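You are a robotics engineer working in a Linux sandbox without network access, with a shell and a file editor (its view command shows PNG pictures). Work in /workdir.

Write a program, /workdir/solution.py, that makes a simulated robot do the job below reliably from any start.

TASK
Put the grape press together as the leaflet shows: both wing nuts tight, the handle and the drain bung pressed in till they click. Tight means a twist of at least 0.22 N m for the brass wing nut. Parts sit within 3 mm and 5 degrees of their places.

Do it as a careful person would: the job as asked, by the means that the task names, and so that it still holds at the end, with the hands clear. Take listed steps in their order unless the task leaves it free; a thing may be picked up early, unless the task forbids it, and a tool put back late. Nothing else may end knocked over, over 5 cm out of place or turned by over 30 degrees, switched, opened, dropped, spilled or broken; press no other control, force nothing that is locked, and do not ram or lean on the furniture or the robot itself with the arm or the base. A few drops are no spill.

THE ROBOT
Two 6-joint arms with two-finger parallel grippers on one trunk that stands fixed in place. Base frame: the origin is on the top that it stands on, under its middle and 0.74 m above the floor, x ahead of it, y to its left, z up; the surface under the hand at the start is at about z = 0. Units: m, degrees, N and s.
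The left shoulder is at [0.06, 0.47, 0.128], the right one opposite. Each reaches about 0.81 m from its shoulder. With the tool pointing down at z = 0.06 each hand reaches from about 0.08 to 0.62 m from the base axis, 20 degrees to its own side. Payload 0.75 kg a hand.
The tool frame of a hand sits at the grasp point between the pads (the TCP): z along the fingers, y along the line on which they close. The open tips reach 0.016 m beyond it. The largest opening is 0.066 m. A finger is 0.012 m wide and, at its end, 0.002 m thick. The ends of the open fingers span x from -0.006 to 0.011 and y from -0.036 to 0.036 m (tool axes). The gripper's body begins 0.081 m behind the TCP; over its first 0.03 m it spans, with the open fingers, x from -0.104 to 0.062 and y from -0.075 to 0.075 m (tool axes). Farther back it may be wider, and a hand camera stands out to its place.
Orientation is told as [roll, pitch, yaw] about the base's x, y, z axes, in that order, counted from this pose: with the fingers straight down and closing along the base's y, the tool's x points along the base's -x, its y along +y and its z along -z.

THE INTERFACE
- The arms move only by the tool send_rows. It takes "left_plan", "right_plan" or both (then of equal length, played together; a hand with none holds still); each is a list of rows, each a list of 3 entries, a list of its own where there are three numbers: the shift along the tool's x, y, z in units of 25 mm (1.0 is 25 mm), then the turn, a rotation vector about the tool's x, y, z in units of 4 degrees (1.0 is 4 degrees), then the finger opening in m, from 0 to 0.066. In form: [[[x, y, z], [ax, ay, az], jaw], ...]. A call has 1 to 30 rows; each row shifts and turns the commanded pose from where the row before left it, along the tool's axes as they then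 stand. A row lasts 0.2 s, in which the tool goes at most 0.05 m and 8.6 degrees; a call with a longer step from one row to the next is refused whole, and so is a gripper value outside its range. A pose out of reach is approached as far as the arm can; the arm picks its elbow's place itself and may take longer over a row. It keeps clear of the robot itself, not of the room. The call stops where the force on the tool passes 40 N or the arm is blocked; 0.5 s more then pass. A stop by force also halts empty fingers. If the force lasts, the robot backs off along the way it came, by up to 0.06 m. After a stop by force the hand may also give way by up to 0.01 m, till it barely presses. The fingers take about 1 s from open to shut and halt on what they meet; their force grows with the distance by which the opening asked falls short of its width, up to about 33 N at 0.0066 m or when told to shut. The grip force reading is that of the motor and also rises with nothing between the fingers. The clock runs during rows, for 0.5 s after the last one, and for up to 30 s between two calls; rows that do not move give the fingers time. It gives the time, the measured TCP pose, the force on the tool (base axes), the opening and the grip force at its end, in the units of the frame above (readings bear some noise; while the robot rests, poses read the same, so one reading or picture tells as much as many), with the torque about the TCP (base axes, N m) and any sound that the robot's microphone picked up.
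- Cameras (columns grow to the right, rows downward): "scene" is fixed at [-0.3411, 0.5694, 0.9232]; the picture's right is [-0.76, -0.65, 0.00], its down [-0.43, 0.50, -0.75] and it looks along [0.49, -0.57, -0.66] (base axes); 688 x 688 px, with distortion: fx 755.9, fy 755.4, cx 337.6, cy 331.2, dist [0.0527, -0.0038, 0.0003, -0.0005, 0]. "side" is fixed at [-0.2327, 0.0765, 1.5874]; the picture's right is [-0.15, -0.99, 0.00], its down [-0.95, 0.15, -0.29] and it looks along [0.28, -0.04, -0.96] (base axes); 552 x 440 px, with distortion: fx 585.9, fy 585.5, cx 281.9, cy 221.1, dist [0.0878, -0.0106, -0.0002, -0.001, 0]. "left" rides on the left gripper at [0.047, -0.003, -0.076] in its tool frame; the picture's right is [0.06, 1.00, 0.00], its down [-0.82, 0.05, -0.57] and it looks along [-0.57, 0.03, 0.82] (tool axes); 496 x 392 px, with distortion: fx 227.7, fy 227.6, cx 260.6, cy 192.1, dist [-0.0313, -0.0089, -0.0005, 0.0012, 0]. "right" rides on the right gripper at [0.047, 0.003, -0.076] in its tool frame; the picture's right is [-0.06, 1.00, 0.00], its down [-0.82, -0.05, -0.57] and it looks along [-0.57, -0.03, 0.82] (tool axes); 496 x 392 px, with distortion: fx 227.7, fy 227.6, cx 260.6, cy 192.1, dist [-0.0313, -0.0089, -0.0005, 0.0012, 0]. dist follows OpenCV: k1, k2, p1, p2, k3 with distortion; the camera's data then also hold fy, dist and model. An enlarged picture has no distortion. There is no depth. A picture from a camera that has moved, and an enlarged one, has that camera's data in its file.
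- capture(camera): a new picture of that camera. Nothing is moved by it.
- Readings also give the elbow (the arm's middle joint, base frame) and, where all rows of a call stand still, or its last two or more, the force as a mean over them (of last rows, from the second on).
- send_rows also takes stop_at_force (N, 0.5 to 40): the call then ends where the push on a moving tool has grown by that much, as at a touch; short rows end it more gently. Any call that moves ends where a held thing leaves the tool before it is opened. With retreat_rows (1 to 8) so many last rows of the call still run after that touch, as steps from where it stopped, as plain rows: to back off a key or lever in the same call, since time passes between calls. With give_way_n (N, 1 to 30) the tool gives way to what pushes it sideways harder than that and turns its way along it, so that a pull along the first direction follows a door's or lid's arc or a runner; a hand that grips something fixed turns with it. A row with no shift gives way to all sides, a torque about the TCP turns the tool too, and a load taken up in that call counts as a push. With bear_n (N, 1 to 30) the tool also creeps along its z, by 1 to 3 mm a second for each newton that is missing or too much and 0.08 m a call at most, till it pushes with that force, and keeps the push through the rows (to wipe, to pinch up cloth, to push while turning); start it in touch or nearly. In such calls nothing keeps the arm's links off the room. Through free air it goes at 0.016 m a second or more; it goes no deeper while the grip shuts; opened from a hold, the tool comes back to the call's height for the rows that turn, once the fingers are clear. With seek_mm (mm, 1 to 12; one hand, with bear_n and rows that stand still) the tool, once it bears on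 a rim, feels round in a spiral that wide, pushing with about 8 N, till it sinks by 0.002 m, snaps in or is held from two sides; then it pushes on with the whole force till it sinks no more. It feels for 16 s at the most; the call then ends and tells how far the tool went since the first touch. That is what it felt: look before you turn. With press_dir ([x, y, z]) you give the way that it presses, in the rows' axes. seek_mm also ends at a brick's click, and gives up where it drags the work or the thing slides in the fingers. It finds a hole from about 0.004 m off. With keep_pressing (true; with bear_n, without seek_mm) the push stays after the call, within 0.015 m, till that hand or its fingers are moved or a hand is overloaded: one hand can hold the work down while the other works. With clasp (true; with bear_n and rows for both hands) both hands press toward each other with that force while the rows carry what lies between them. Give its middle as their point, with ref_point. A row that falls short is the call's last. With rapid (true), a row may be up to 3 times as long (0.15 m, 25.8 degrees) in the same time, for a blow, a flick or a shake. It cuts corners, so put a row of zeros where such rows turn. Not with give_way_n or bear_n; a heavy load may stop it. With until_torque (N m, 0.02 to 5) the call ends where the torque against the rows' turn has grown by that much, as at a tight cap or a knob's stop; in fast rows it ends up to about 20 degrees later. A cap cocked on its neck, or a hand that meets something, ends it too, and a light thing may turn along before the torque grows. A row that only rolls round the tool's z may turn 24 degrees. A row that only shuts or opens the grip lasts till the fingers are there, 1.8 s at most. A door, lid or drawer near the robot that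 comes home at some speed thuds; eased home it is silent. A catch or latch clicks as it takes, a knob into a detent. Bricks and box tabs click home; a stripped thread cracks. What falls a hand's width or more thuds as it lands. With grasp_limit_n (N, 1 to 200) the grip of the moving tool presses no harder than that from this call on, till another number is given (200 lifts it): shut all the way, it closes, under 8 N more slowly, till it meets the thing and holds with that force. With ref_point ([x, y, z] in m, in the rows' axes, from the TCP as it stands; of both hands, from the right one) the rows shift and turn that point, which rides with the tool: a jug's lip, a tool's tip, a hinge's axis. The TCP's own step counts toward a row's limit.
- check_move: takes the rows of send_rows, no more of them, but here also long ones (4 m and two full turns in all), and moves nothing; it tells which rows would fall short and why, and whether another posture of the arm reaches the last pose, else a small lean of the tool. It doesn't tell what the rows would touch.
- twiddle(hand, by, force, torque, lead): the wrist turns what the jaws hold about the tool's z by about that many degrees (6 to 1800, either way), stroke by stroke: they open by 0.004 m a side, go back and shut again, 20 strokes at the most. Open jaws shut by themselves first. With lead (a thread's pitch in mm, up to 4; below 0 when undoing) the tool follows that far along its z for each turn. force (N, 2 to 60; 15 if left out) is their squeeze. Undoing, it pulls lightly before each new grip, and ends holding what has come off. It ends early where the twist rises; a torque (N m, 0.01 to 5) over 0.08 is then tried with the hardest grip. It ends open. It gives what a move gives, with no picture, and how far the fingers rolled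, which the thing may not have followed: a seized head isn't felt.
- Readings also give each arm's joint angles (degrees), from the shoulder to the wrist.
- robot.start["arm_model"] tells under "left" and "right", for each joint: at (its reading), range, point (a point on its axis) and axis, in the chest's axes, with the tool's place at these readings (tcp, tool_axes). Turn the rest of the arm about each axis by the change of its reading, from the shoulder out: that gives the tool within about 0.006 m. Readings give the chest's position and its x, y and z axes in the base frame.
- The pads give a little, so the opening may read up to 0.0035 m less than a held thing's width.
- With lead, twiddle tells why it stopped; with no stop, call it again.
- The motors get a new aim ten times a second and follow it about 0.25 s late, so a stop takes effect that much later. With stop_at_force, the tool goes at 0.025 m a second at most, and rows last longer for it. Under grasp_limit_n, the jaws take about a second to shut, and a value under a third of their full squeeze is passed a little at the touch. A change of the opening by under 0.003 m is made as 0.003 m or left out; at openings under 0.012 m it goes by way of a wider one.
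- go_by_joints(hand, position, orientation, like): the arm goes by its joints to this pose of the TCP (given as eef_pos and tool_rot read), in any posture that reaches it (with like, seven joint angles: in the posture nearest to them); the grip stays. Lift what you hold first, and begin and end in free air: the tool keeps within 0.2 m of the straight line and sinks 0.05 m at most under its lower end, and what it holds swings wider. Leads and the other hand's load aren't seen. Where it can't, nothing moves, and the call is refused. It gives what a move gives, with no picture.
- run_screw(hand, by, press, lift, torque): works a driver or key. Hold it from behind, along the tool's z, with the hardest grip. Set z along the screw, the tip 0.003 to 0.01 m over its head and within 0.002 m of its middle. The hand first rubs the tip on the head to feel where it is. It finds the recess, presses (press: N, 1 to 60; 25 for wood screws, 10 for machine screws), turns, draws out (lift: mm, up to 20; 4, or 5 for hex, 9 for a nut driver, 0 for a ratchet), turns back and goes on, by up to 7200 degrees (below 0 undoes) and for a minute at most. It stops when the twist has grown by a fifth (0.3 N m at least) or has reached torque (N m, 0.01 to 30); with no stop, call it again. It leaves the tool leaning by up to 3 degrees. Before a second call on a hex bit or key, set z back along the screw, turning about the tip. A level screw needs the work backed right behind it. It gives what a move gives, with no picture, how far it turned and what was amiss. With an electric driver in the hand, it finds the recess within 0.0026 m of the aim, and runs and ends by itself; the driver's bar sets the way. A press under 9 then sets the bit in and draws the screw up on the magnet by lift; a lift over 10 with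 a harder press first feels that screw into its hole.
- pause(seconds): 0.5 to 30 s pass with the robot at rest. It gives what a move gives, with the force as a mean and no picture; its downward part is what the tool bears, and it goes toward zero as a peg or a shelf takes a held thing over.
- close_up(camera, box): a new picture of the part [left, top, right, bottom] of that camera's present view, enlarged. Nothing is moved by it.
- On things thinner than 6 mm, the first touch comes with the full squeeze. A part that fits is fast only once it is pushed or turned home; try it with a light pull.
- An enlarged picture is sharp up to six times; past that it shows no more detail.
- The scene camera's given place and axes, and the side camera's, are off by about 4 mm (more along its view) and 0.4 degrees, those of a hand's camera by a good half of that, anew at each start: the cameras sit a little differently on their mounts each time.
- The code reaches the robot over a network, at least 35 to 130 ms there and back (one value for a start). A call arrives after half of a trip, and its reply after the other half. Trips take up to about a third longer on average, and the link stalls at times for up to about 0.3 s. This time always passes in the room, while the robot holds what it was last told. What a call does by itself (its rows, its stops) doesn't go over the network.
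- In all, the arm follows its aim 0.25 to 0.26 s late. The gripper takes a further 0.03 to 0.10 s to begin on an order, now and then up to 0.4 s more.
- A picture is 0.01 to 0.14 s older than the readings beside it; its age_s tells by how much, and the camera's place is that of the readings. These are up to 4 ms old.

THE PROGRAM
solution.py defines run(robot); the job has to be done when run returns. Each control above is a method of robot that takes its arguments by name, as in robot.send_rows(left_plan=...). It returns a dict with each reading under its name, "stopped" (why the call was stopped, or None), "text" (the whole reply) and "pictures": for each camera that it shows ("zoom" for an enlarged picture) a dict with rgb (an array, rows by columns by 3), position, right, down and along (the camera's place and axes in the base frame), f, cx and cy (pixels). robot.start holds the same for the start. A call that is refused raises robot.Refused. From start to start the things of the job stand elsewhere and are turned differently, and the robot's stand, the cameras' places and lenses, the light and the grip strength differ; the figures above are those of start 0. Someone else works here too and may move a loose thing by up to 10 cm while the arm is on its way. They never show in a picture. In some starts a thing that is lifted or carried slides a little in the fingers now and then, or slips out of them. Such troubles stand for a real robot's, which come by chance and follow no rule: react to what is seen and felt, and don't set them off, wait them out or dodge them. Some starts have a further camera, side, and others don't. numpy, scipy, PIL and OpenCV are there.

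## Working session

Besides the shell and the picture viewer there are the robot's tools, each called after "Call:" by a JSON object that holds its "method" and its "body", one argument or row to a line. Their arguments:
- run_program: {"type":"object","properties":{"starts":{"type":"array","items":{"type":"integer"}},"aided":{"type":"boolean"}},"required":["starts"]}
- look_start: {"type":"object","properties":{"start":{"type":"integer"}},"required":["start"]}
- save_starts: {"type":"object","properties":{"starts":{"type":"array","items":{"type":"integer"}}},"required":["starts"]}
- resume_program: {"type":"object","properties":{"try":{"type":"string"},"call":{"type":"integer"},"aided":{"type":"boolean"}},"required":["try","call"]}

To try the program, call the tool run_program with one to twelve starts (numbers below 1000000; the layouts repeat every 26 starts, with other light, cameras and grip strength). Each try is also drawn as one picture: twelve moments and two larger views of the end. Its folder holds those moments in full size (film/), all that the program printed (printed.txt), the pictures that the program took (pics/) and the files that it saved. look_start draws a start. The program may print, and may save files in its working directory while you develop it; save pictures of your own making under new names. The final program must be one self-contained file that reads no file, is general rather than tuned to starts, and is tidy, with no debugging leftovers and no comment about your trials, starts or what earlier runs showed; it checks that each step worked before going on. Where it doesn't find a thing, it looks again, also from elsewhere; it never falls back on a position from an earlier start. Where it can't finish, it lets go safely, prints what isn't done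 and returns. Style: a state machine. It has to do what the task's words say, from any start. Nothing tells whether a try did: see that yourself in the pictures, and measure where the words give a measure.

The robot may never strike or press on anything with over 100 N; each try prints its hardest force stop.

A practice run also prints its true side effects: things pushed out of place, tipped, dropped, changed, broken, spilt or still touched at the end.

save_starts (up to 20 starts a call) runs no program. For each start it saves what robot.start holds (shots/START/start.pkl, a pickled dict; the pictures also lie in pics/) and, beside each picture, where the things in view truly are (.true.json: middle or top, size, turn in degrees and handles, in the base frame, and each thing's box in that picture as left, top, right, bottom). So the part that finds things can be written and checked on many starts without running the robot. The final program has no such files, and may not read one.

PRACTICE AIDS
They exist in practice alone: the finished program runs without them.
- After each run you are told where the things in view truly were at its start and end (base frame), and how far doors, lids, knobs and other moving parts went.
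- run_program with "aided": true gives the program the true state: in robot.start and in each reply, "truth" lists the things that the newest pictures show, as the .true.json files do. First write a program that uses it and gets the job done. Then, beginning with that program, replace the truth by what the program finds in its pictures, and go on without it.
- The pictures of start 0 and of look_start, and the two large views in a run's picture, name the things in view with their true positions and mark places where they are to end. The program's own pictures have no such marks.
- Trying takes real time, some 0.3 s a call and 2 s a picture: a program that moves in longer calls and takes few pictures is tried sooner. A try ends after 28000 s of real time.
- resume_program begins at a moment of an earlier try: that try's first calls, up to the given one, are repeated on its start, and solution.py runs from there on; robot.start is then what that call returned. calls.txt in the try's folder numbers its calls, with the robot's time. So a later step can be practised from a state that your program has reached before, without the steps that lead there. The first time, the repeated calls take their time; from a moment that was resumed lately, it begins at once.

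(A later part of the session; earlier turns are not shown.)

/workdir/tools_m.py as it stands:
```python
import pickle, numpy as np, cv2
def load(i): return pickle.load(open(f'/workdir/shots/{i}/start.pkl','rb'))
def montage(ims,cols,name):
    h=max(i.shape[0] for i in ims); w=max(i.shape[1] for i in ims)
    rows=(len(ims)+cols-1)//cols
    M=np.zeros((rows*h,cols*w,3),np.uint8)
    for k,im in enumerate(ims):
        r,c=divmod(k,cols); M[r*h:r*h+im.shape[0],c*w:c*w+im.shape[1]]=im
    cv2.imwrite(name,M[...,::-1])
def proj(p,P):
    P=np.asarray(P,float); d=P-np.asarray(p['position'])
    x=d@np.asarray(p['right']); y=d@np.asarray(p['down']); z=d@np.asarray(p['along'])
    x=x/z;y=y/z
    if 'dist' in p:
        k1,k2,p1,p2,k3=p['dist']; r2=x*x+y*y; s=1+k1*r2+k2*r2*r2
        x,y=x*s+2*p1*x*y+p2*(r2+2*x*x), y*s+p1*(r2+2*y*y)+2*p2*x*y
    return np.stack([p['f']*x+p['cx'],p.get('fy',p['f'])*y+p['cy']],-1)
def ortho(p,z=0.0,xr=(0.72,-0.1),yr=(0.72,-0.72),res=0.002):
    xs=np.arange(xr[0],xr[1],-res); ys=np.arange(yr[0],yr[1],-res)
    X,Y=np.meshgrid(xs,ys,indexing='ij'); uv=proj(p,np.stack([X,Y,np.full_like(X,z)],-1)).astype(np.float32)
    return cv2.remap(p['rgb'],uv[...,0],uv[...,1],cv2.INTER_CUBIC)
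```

Call:
{"method": "run_program", "body": {
  "starts": [0,26]
}}

```text
start 0: the program ran to its end; ended at 174 s after 178 calls; force stops 2, the hardest at 40 N; side effects: none; picture: runs/005_start0/film.png
truly, at the start (base frame, m): oak stave middle [0.083, 0.144, 0.066], turned -80.0 degrees; oak stave middle [0.134, 0.153, 0.066], turned -80.0 degrees; oak stave middle [0.091, 0.098, 0.066], turned -80.0 degrees; oak stave middle [0.143, 0.108, 0.066], turned -80.0 degrees; oak stave middle [0.1, 0.053, 0.066], turned -80.0 degrees; oak stave middle [0.151, 0.062, 0.066], turned -80.0 degrees; oak stave middle [0.187, -0.304, 0.066], turned -84.0 degrees; oak stave middle [0.239, -0.298, 0.066], turned -84.0 degrees; oak stave middle [0.192, -0.349, 0.066], turned -84.0 degrees; oak stave middle [0.244, -0.344, 0.066], turned -84.0 degrees; oak stave middle [0.197, -0.395, 0.066], turned -84.0 degrees; oak stave middle [0.249, -0.39, 0.066], turned -84.0 degrees; black eared hoop middle [0.425, 0.051, 0.008], turned -83.0 degrees; tinned top hoop middle [0.426, -0.221, 0.01], turned 79.0 degrees; press follower middle [0.439, -0.531, 0.042], turned -156.0 degrees; red press beam middle [0.377, 0.071, 0.044], turned 98.0 degrees
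truly, at the end (base frame, m): oak stave middle [0.083, 0.144, 0.066], turned -80.0 degrees; oak stave middle [0.134, 0.153, 0.066], turned -80.0 degrees; oak stave middle [0.091, 0.098, 0.066], turned -80.0 degrees; oak stave middle [0.143, 0.108, 0.066], turned -80.0 degrees; oak stave middle [0.1, 0.053, 0.066], turned -80.0 degrees; oak stave middle [0.151, 0.062, 0.066], turned -80.0 degrees; oak stave middle [0.187, -0.304, 0.066], turned -84.0 degrees; oak stave middle [0.239, -0.298, 0.066], turned -84.0 degrees; oak stave middle [0.192, -0.349, 0.066], turned -84.0 degrees; oak stave middle [0.244, -0.344, 0.066], turned -84.0 degrees; oak stave middle [0.197, -0.395, 0.066], turned -84.0 degrees; oak stave middle [0.249, -0.39, 0.066], turned -84.0 degrees; black eared hoop middle [0.425, 0.051, 0.008], turned -83.0 degrees; tinned top hoop middle [0.426, -0.221, 0.01], turned 79.0 degrees; press follower middle [0.439, -0.531, 0.042], turned -156.0 degrees; red press beam middle [0.377, 0.071, 0.044], turned 98.0 degrees

start 26: the program ran to its end; ended at 169 s after 178 calls; force stops 0; side effects: none; picture: runs/005_start26/film.png
truly, at the start (base frame, m): oak stave middle [0.083, 0.144, 0.066], turned -80.0 degrees; oak stave middle [0.134, 0.153, 0.066], turned -80.0 degrees; oak stave middle [0.091, 0.098, 0.066], turned -80.0 degrees; oak stave middle [0.143, 0.108, 0.066], turned -80.0 degrees; oak stave middle [0.1, 0.053, 0.066], turned -80.0 degrees; oak stave middle [0.151, 0.062, 0.066], turned -80.0 degrees; oak stave middle [0.187, -0.304, 0.066], turned -84.0 degrees; oak stave middle [0.239, -0.298, 0.066], turned -84.0 degrees; oak stave middle [0.192, -0.349, 0.066], turned -84.0 degrees; oak stave middle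 [0.244, -0.344, 0.066], turned -84.0 degrees; oak stave middle [0.197, -0.395, 0.066], turned -84.0 degrees; oak stave middle [0.249, -0.39, 0.066], turned -84.0 degrees; black eared hoop middle [0.425, 0.051, 0.008], turned -83.0 degrees; tinned top hoop middle [0.426, -0.221, 0.01], turned 79.0 degrees; press follower middle [0.439, -0.531, 0.042], turned -156.0 degrees; red press beam middle [0.377, 0.071, 0.044], turned 98.0 degrees
truly, at the end (base frame, m): oak stave middle [0.083, 0.144, 0.066], turned -80.0 degrees; oak stave middle [0.134, 0.153, 0.066], turned -80.0 degrees; oak stave middle [0.091, 0.098, 0.066], turned -80.0 degrees; oak stave middle [0.143, 0.108, 0.066], turned -80.0 degrees; oak stave middle [0.1, 0.053, 0.066], turned -80.0 degrees; oak stave middle [0.151, 0.062, 0.066], turned -80.0 degrees; oak stave middle [0.187, -0.304, 0.066], turned -84.0 degrees; oak stave middle [0.239, -0.298, 0.066], turned -84.0 degrees; oak stave middle [0.192, -0.349, 0.066], turned -84.0 degrees; oak stave middle [0.244, -0.344, 0.066], turned -84.0 degrees; oak stave middle [0.197, -0.395, 0.066], turned -84.0 degrees; oak stave middle [0.249, -0.39, 0.066], turned -84.0 degrees; black eared hoop middle [0.425, 0.051, 0.008], turned -83.0 degrees; tinned top hoop middle [0.426, -0.221, 0.01], turned 79.0 degrees; press follower middle [0.439, -0.531, 0.042], turned -156.0 degrees; red press beam middle [0.377, 0.071, 0.044], turned 98.0 degrees
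```

```bash
cd /workdir; ls runs
```

```text
003_start0
004_start0
005_start0
005_start26
```

```bash
cd /workdir; mkdir -p src; cat > kin0.py <<'E'
import numpy as np
from scipy.spatial.transform import Rotation as Ro
R0=np.diag([-1.,1,-1])
def rot(rpy): return Ro.from_euler('xyz',rpy,degrees=True).as_matrix()@R0
def Rx(a): c,s=np.cos(a),np.sin(a); return np.array([[1,0,0],[0,c,-s],[0,s,c]])
def Ry(a): c,s=np.cos(a),np.sin(a); return np.array([[c,0,s],[0,1,0],[-s,0,c]])
def Rz(a): c,s=np.cos(a),np.sin(a); return np.array([[c,-s,0],[s,c,0],[0,0,1]])
SH={'left':np.array([0.06,0.47,0.128]),'right':np.array([0.06,-0.47,0.128])}
def fk(h,q,full=False):
    o=SH[h]; R1=Rz(q[0]); R2=R1@Ry(q[1]); e=o+R2@[0.05955,0,0.3]; R3=R2@Ry(q[2]); w=e+R3@[0,0,0.3]
    R4=R3@Rz(q[3]); R5=R4@Ry(q[4]); R6=R5@Rz(q[5]); p=w+R6@[0,0,0.1997]
    if full: return p,R6,np.array([o,o,e,w,w,w]),np.array([[0,0,1.],R1[:,1],R2[:,1],R3[:,2],R4[:,1],R5[:,2]])
    return p,R6
def jac(h,q):
    p,R,O,A=fk(h,q,True); return np.vstack([np.cross(A,p-O).T,A.T])
def ik(h,p,R,q):
    q=np.array(q,float)
    for i in range(20):
        pp,RR=fk(h,q); e=np.r_[p-pp,Ro.from_matrix(R@RR.T).as_rotvec()]
        q+=np.linalg.solve(jac(h,q),e)
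        if np.abs(e).max()<1e-9: break
    return q
def qread(h,r):
    j=np.radians(r[h+'_joint angles']); s=1 if h=='right' else -1
    return np.array([s*j[0],j[1],j[3],s*j[4],j[5],s*j[6]])
E
cat > tmp/an1.py <<'E'
import sys; sys.path.insert(0,'/workdir')
from kin0 import *; import pickle
np.set_printoptions(precision=2,suppress=True,linewidth=200)
log=pickle.load(open(sys.argv[1]+'/log.pkl','rb'))
qp=None
for k,L in enumerate(log[:int(sys.argv[2])]):
    h=L['h']; r=L['r']; q0=qread(h,r); p=np.array(r[h+'_eef_pos']); R=rot(r[h+'_tool_rot'])
    q=ik(h,p,R,q0); qc=ik(h,*L['cmd'],q0); tau=jac(h,q).T@np.r_[r[h+'_force'],r[h+'_ft_torque']]
    if k%3==1: continue
    print(L['tag'],'dq',np.degrees(qc-qp).round(0) if L['tag']=='move' and qp is not None else '','err',np.degrees(qc-q),'tau',tau,'mm',((p-L['cmd'][0])*1e3).round(1),r['stopped'] or '')
    qp=qc
E
python3 tmp/an1.py runs/005_start26 45; python3 -c "
import pickle
for L in pickle.load(open('runs/005_start0/log.pkl','rb')):
    if L['r']['stopped']: print(L['h'],L['r']['stopped'],L['r'][L['h']+'_force'],L['r'][L['h']+'_eef_pos'],L['cmd'][0])
"
```

```text
move dq  err [-0.05  0.52 -0.7   0.53 -0.07 -0.29] tau [0.15 1.66 5.14 0.12 2.91 0.  ] mm [-0.  -3.5  0.4] 
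zero dq  err [-0.21  0.3  -0.41  0.64 -0.14 -0.22] tau [-0.2   1.42  4.6  -0.03  2.66  0.03] mm [-0.3 -2.3  0.2] 
move dq [-13. -18.  21.   4. -12.   1.] err [-0.7  -1.44  0.22  0.83  0.   -0.32] tau [-0.17 -0.23 -4.61  0.04 -2.8  -0.  ] mm [ 1.2  3.9 -7.9] 
zero dq  err [-0.58 -1.34  0.06  0.83  0.06 -0.4 ] tau [ 0.03  0.08 -4.02  0.15 -2.59  0.04] mm [ 1.5  3.1 -8.1] 
move dq [  9.   8.  -5.  -8.   3. -13.] err [-0.15  0.06 -0.19  0.34 -0.16 -0.76] tau [-0.37  0.99  4.59  0.06  2.4   0.03] mm [-0.4 -1.2 -0.4] 
zero dq  err [-0.19 -0.01 -0.11  0.45 -0.17 -0.68] tau [-0.34  0.79  3.82  0.07  2.04  0.04] mm [-0.1 -0.9 -0.4] 
move dq [-3. -2.  1. -2. -5. 22.] err [-0.56 -1.81  0.44  0.42 -0.34 -0.2 ] tau [ 0.91 -0.4  -4.7   0.24 -2.98 -0.05] mm [ 0.2  4.7 -9.6] 
zero dq  err [-0.56 -1.75  0.38  0.55 -0.27 -0.31] tau [ 0.6  -0.03 -4.12  0.12 -2.74 -0.05] mm [ 0.5  4.4 -9.5] 
move dq [  -7.   15.  -19.    1.   13. -111.] err [-0.36 -0.02 -0.    0.35  0.01 -0.45] tau [-0.39  1.78  5.05  0.13  2.91 -0.02] mm [-1.1  1.  -0.1] 
zero dq  err [-0.34 -0.05  0.06  0.37 -0.01 -0.33] tau [0.05 1.02 4.38 0.27 2.81 0.03] mm [-0.9  1.   0. ] 
move dq [ -1.   6. -12.  11.  -0.   3.] err [-0.51  0.35 -0.61  0.9  -0.1  -0.13] tau [ 0.55  2.3   5.77 -0.08  4.46 -0.02] mm [-2.5 -1.3 -0.5] 
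zero dq  err [-0.46  0.09 -0.16  0.79 -0.2  -0.13] tau [ 0.09  2.06  5.06 -0.25  3.83 -0.05] mm [-1.7 -0.4 -0.3] 
move dq [ -1. -23.  31.  -7. -16.   6.] err [-0.3  -1.67  0.83  0.15 -0.63  0.1 ] tau [-0.24 -0.58 -4.93 -0.11 -3.13 -0.03] mm [ 1.5  4.  -7.1] 
zero dq  err [-0.28 -1.46  0.41  0.25 -0.43  0.03] tau [ 0.26 -0.01 -4.42  0.17 -3.02  0.04] mm [ 1.2  2.9 -7.9] 
move dq [ -2.  16. -20.   5.  12.  11.] err [-0.43  0.03  0.03  0.75 -0.15  0.12] tau [0.63 2.27 5.6  0.03 3.3  0.02] mm [-0.9  0.1  0.2] 
zero dq  err [-0.42 -0.09  0.2   0.75 -0.21  0.13] tau [ 0.37  1.54  5.04 -0.08  3.26 -0.01] mm [-0.5  0.4  0.2] 
move dq [ 10.  -2.   5. -12.  -4.  26.] err [-0.   -1.94  0.58  0.3  -0.23  0.22] tau [ 0.14  0.19 -2.98 -0.08 -2.62 -0.05] mm [  3.3   3.3 -11.7] 
zero dq  err [-0.07 -1.92  0.59  0.44 -0.27  0.08] tau [ 0.11 -0.59 -3.04 -0.07 -2.28 -0.03] mm [  3.2   3.2 -11.4] 
move dq [ -7.   1.  -6.  12.  -1. -14.] err [-0.59 -0.8  -0.71  1.02  0.04 -0.51] tau [ 0.06  2.51  3.21 -0.12  1.72  0.05] mm [ -0.8   1.  -10.5] 
zero dq  err [-0.35 -0.78 -0.1   0.62  0.02 -0.28] tau [-0.15  2.45  3.77 -0.21  1.82  0.03] mm [ 0.5  1.7 -6.9] 
move dq [ 11. -11.  16.  -8.  -5.  69.] err [-0.26 -1.87  0.55  0.43 -0.32  0.  ] tau [ 0.13 -0.53 -5.11 -0.11 -3.48 -0.03] mm [  2.    4.4 -10.4] 
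zero dq  err [-0.26 -1.66  0.08  0.43 -0.06 -0.01] tau [ 0.1  -0.25 -4.73 -0.12 -3.29 -0.03] mm [  1.6   3.6 -11.4] 
move dq [  2.  18. -21.   2.  16.  36.] err [-0.11 -0.2   0.07  0.58 -0.05  0.09] tau [-0.52  2.48  5.67 -0.07  3.53 -0.03] mm [ 1.1 -0.2 -1.2] 
zero dq  err [-0.15 -0.43  0.39  0.52 -0.36  0.05] tau [ 0.16  1.18  3.35  0.23  2.2  -0.01] mm [ 0.7  0.2 -1.4] 
move dq [-13. -25.  31.   8. -11. -48.] err [-0.54 -1.58  0.38  0.59 -0.12 -0.5 ] tau [-0.2  -0.29 -4.5   0.1  -2.91  0.05] mm [ 1.7  4.  -8. ] 
zero dq  err [-0.4  -1.5   0.22  0.5  -0.07 -0.26] tau [ 0.11 -0.13 -4.2   0.26 -2.71  0.06] mm [ 1.8  3.3 -8.3] 
move dq [  1.  19. -28. -12.  15. -80.] err [-0.02  0.02 -0.19  0.42  0.14 -0.27] tau [-0.53  1.83  5.07  0.14  3.24 -0.01] mm [ 0.9 -0.8 -0.7] 
zero dq  err [-0.03  0.03 -0.16  0.43  0.21 -0.16] tau [-1.06  1.62  4.55 -0.15  2.86  0.02] mm [ 1.1 -0.6 -0.5] 
move dq [  8. -17.  29.   4. -26. 136.] err [-0.2  -1.51  0.25  0.48 -0.4   0.15] tau [-0.01 -0.5  -4.83 -0.02 -2.95 -0.  ] mm [ 1.5  1.8 -9.1] 
zero dq  err [-0.27 -1.42  0.13  0.52 -0.24 -0.13] tau [-0.22  0.06 -4.08 -0.15 -2.73 -0.03] mm [ 1.2  2.  -9.1] 
left stopped in row 11 (left hand): the force on the tool passed its limit at 40 N (the readings are from after the stop); the commanded pose is now the measured one [-4.9, 9.0, -5.7] [0.3484, 0.0311, 0.243] [ 0.30963862 -0.06        0.25      ]
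left stopped in row 21 (left hand): the force on the tool passed its limit at 40 N (the readings are from after the stop); the commanded pose is now the measured one [-11.5, 24.1, -13.2] [0.3083, 0.0292, 0.2257] [ 0.26629924 -0.06        0.25      ]
```

```bash
cd /workdir; python3 -c "
from tools_m import *
log=[L for L in pickle.load(open('runs/005_start26/log.pkl','rb')) if 'pic' in L]
montage([L['pic']['rgb'] for L in log[0:44:5]],3,'tmp/a.png')
"
```

```text
(no output)
```

View /workdir/tmp/a.png

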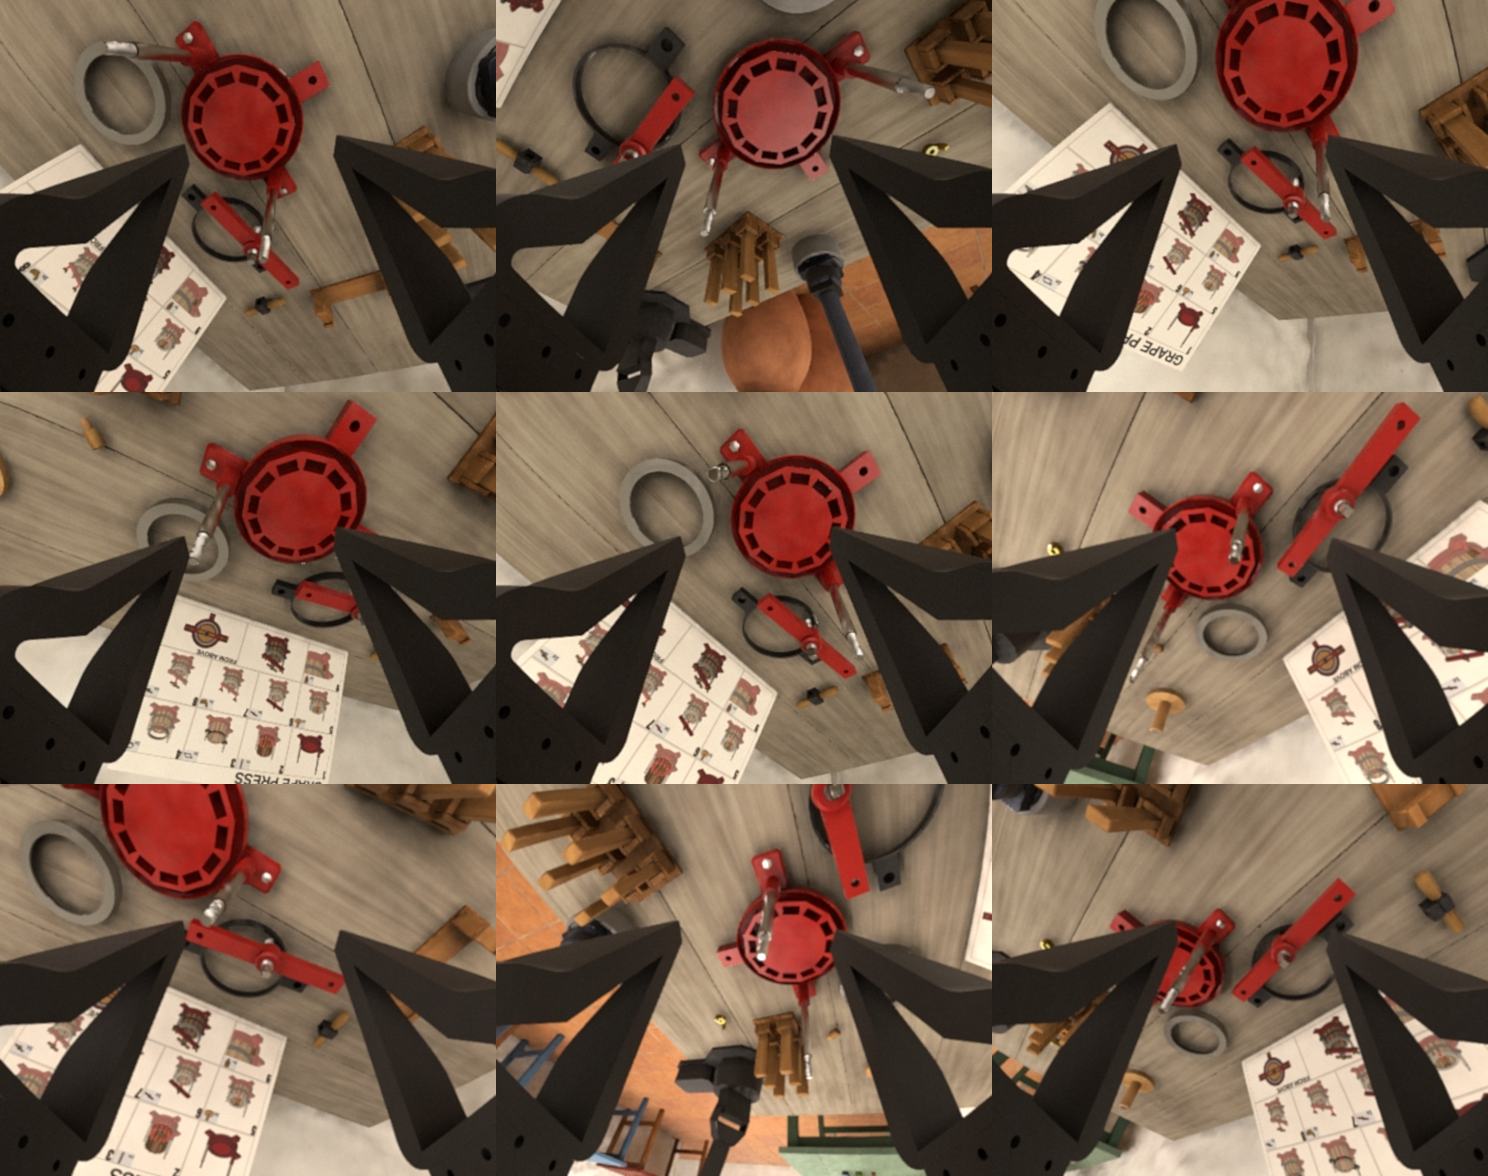

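```bash
cd /workdir
cat > solution.py <<'E'
import numpy as np, pickle, sys
sys.path.insert(0,'/workdir')
from tools_m import proj
PL={0.513:None}
POS={23:dict(base=(.29,.1,.07,.15),base2=(.29,.1,.03,.1),handle=(.359,.588,.01,.07),cradle=(.284,.498,.02,.11),nut1=(.295,-.246,.01,.03),nut2=(.124,-.316,.01,.03),bung=(.258,-.182,.01,.03)),
8:dict(base=(.29,-.1,.07,.15),base2=(.29,-.1,.03,.1),handle=(.474,.35,.01,.07),cradle=(.278,.342,.02,.11),nut1=(.161,-.607,.01,.03),nut2=(.003,-.224,.01,.03),bung=(.229,-.556,.01,.03)),
5:dict(base=(.29,-.1,.07,.15),base2=(.29,-.1,.03,.1),handle=(.529,.273,.01,.07),cradle=(.335,.325,.02,.11),nut1=(.339,-.479,.01,.03),nut2=(.269,-.543,.01,.03),bung=(.183,-.552,.01,.03))}
def run(robot):
    sx=robot.start['pictures']['scene']['position'][0]
    k={-0.3988:23,-0.2193:8,-0.3846:5}[round(float(sx),4)]
    P=dict(POS[k]); tr=robot.start['truth']; st=[]
    for t in tr:
        if t['name']=='oak stave': st.append(t['centre'])
        else: P[t['name'].split()[-2]]=(*t['centre'],max(t['size'])*0.6)
    st=np.array(st); P['rackL']=(*st[st[:,1]>0].mean(0),.1); P['rackR']=(*st[st[:,1]<0].mean(0),.1)
    robot.go_by_joints(hand='left',position=[0.06,0.75,0.3],orientation=[0,0,90])
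    robot.go_by_joints(hand='right',position=[0.06,-0.75,0.3],orientation=[0,0,-90])
    out={'truth':tr}
    for c in('scene','side'):
        p=robot.start['pictures'][c]; H,W=p['rgb'].shape[:2]
        out[c,'all']=robot.capture(camera=c)['pictures'][c]
        for n,v in P.items():
            u=proj(p,v[:3]); s=max(v[3]*p['f']/((np.array(v[:3])-p['position'])@p['along']),W/12)
            box=[int(max(0,u[0]-s)),int(max(0,u[1]-s)),int(min(W,u[0]+s)),int(min(H,u[1]+s))]
            try: out[c,n]=robot.close_up(camera=c,box=box)['pictures']['zoom']
            except Exception as e: print(c,n,str(e)[:80])
    out['pos']=P
    pickle.dump(out,open('z.pkl','wb'))
E
```

```text
(no output)
```

Call:
{"method": "run_program", "body": {
  "starts": [5,8,23],
  "aided": true
}}

```text
start 5: the program ran to its end; ended at 8 s after 28 calls; force stops 0; side effects: none; picture: runs/006_start5/film.png
truly, at the start (base frame, m): oak stave middle [0.153, 0.087, 0.066], turned -77.0 degrees; oak stave middle [0.203, 0.098, 0.066], turned -77.0 degrees; oak stave middle [0.163, 0.042, 0.066], turned -77.0 degrees; oak stave middle [0.213, 0.053, 0.066], turned -77.0 degrees; oak stave middle [0.173, -0.003, 0.066], turned -77.0 degrees; oak stave middle [0.223, 0.008, 0.066], turned -77.0 degrees; oak stave middle [0.113, -0.206, 0.066], turned -76.0 degrees; oak stave middle [0.163, -0.194, 0.066], turned -76.0 degrees; oak stave middle [0.124, -0.251, 0.066], turned -76.0 degrees; oak stave middle [0.174, -0.238, 0.066], turned -76.0 degrees; oak stave middle [0.134, -0.295, 0.066], turned -76.0 degrees; oak stave middle [0.185, -0.283, 0.066], turned -76.0 degrees; black eared hoop middle [0.416, 0.011, 0.008], turned -96.0 degrees; tinned top hoop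 middle [0.367, -0.323, 0.01], turned -56.0 degrees; press follower middle [0.461, -0.523, 0.042], turned 69.0 degrees; red press beam middle [0.336, 0.325, 0.056], turned -22.0 degrees
truly, at the end (base frame, m): oak stave middle [0.153, 0.087, 0.066], turned -77.0 degrees; oak stave middle [0.203, 0.098, 0.066], turned -77.0 degrees; oak stave middle [0.163, 0.042, 0.066], turned -77.0 degrees; oak stave middle [0.213, 0.053, 0.066], turned -77.0 degrees; oak stave middle [0.173, -0.003, 0.066], turned -77.0 degrees; oak stave middle [0.223, 0.008, 0.066], turned -77.0 degrees; oak stave middle [0.113, -0.206, 0.066], turned -76.0 degrees; oak stave middle [0.163, -0.194, 0.066], turned -76.0 degrees; oak stave middle [0.124, -0.251, 0.066], turned -76.0 degrees; oak stave middle [0.174, -0.238, 0.066], turned -76.0 degrees; oak stave middle [0.134, -0.295, 0.066], turned -76.0 degrees; oak stave middle [0.185, -0.283, 0.066], turned -76.0 degrees; black eared hoop middle [0.416, 0.011, 0.008], turned -96.0 degrees; tinned top hoop middle [0.367, -0.323, 0.01], turned -56.0 degrees; press follower middle [0.461, -0.523, 0.042], turned 69.0 degrees; red press beam middle [0.336, 0.325, 0.056], turned -22.0 degrees

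start 8: the program ran to its end; ended at 8 s after 28 calls; force stops 0; side effects: none; picture: runs/006_start8/film.png
truly, at the start (base frame, m): oak stave middle [0.127, 0.121, 0.066], turned -57.0 degrees; oak stave middle [0.171, 0.149, 0.066], turned -57.0 degrees; oak stave middle [0.152, 0.082, 0.066], turned -57.0 degrees; oak stave middle [0.196, 0.111, 0.066], turned -57.0 degrees; oak stave middle [0.178, 0.044, 0.066], turned -57.0 degrees; oak stave middle [0.221, 0.072, 0.066], turned -57.0 degrees; oak stave middle [0.204, -0.331, 0.066], turned -87.0 degrees; oak stave middle [0.256, -0.329, 0.066], turned -87.0 degrees; oak stave middle [0.206, -0.377, 0.066], turned -87.0 degrees; oak stave middle [0.258, -0.374, 0.066], turned -87.0 degrees; oak stave middle [0.209, -0.423, 0.066], turned -87.0 degrees; oak stave middle [0.261, -0.42, 0.066], turned -87.0 degrees; black eared hoop middle [0.406, 0.112, 0.008], turned -80.0 degrees; tinned top hoop middle [0.414, -0.235, 0.01], turned -79.0 degrees; press follower middle [0.47, -0.492, 0.042], turned 85.0 degrees; red press beam middle [0.319, 0.41, 0.044], turned 45.0 degrees
truly, at the end (base frame, m): oak stave middle [0.127, 0.121, 0.066], turned -57.0 degrees; oak stave middle [0.171, 0.149, 0.066], turned -57.0 degrees; oak stave middle [0.152, 0.082, 0.066], turned -57.0 degrees; oak stave middle [0.196, 0.111, 0.066], turned -57.0 degrees; oak stave middle [0.178, 0.044, 0.066], turned -57.0 degrees; oak stave middle [0.221, 0.072, 0.066], turned -57.0 degrees; oak stave middle [0.204, -0.331, 0.066], turned -87.0 degrees; oak stave middle [0.256, -0.329, 0.066], turned -87.0 degrees; oak stave middle [0.206, -0.377, 0.066], turned -87.0 degrees; oak stave middle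 [0.258, -0.374, 0.066], turned -87.0 degrees; oak stave middle [0.209, -0.423, 0.066], turned -87.0 degrees; oak stave middle [0.261, -0.42, 0.066], turned -87.0 degrees; black eared hoop middle [0.406, 0.112, 0.008], turned -80.0 degrees; tinned top hoop middle [0.414, -0.235, 0.01], turned -79.0 degrees; press follower middle [0.47, -0.492, 0.042], turned 85.0 degrees; red press beam middle [0.319, 0.41, 0.044], turned 45.0 degrees

start 23: the program ran to its end; ended at 8 s after 28 calls; force stops 0; side effects: none; picture: runs/006_start23/film.png
truly, at the start (base frame, m): oak stave middle [0.166, 0.351, 0.066], turned -98.0 degrees; oak stave middle [0.217, 0.343, 0.066], turned -98.0 degrees; oak stave middle [0.16, 0.305, 0.066], turned -98.0 degrees; oak stave middle [0.211, 0.298, 0.066], turned -98.0 degrees; oak stave middle [0.153, 0.259, 0.066], turned -98.0 degrees; oak stave middle [0.205, 0.252, 0.066], turned -98.0 degrees; oak stave middle [0.099, -0.082, 0.066], turned -87.0 degrees; oak stave middle [0.151, -0.079, 0.066], turned -87.0 degrees; oak stave middle [0.101, -0.127, 0.066], turned -87.0 degrees; oak stave middle [0.153, -0.125, 0.066], turned -87.0 degrees; oak stave middle [0.104, -0.173, 0.066], turned -87.0 degrees; oak stave middle [0.156, -0.171, 0.066], turned -87.0 degrees; black eared hoop middle [0.421, 0.278, 0.008], turned -83.0 degrees; tinned top hoop middle [0.436, -0.105, 0.01], turned -97.0 degrees; press follower middle [0.468, -0.281, 0.042], turned -35.0 degrees; red press beam middle [0.491, 0.456, 0.044], turned -91.0 degrees
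truly, at the end (base frame, m): oak stave middle [0.166, 0.351, 0.066], turned -98.0 degrees; oak stave middle [0.217, 0.343, 0.066], turned -98.0 degrees; oak stave middle [0.16, 0.305, 0.066], turned -98.0 degrees; oak stave middle [0.211, 0.298, 0.066], turned -98.0 degrees; oak stave middle [0.153, 0.259, 0.066], turned -98.0 degrees; oak stave middle [0.205, 0.252, 0.066], turned -98.0 degrees; oak stave middle [0.099, -0.082, 0.066], turned -87.0 degrees; oak stave middle [0.151, -0.079, 0.066], turned -87.0 degrees; oak stave middle [0.101, -0.127, 0.066], turned -87.0 degrees; oak stave middle [0.153, -0.125, 0.066], turned -87.0 degrees; oak stave middle [0.104, -0.173, 0.066], turned -87.0 degrees; oak stave middle [0.156, -0.171, 0.066], turned -87.0 degrees; black eared hoop middle [0.421, 0.278, 0.008], turned -83.0 degrees; tinned top hoop middle [0.436, -0.105, 0.01], turned -97.0 degrees; press follower middle [0.468, -0.281, 0.042], turned -35.0 degrees; red press beam middle [0.491, 0.456, 0.044], turned -91.0 degrees
```

```bash
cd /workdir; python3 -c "
from tools_m import *
Z={k:pickle.load(open(f'runs/006_start{k}/z.pkl','rb')) for k in(5,8,23)}
print([k for k in Z[5]])
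def g(k,c,n,s=500):
    im=Z[k][c,n]['rgb']; im=(255*(im/255.)**0.75).astype(np.uint8); return cv2.resize(im,(s,s*im.shape[0]//im.shape[1]),interpolation=cv2.INTER_AREA)
montage([g(5,'scene','handle'),g(8,'scene','handle'),g(23,'scene','handle'),g(23,'side','handle'),g(5,'scene','cradle'),g(8,'scene','press'),g(23,'scene','cradle'),g(8,'side','base2'),g(8,'scene','eared'),g(23,'side','eared'),g(8,'scene','nut2'),g(23,'scene','nut1')],4,'tmp/a.png')
"
```

```text
['truth', ('scene', 'all'), ('scene', 'base'), ('scene', 'base2'), ('scene', 'handle'), ('scene', 'cradle'), ('scene', 'nut1'), ('scene', 'nut2'), ('scene', 'bung'), ('scene', 'eared'), ('scene', 'top'), ('scene', 'press'), ('scene', 'rackL'), ('scene', 'rackR'), ('side', 'all'), ('side', 'base'), ('side', 'base2'), ('side', 'handle'), ('side', 'cradle'), ('side', 'nut1'), ('side', 'nut2'), ('side', 'bung'), ('side', 'eared'), ('side', 'top'), ('side', 'press'), ('side', 'rackL'), ('side', 'rackR'), 'pos']
```

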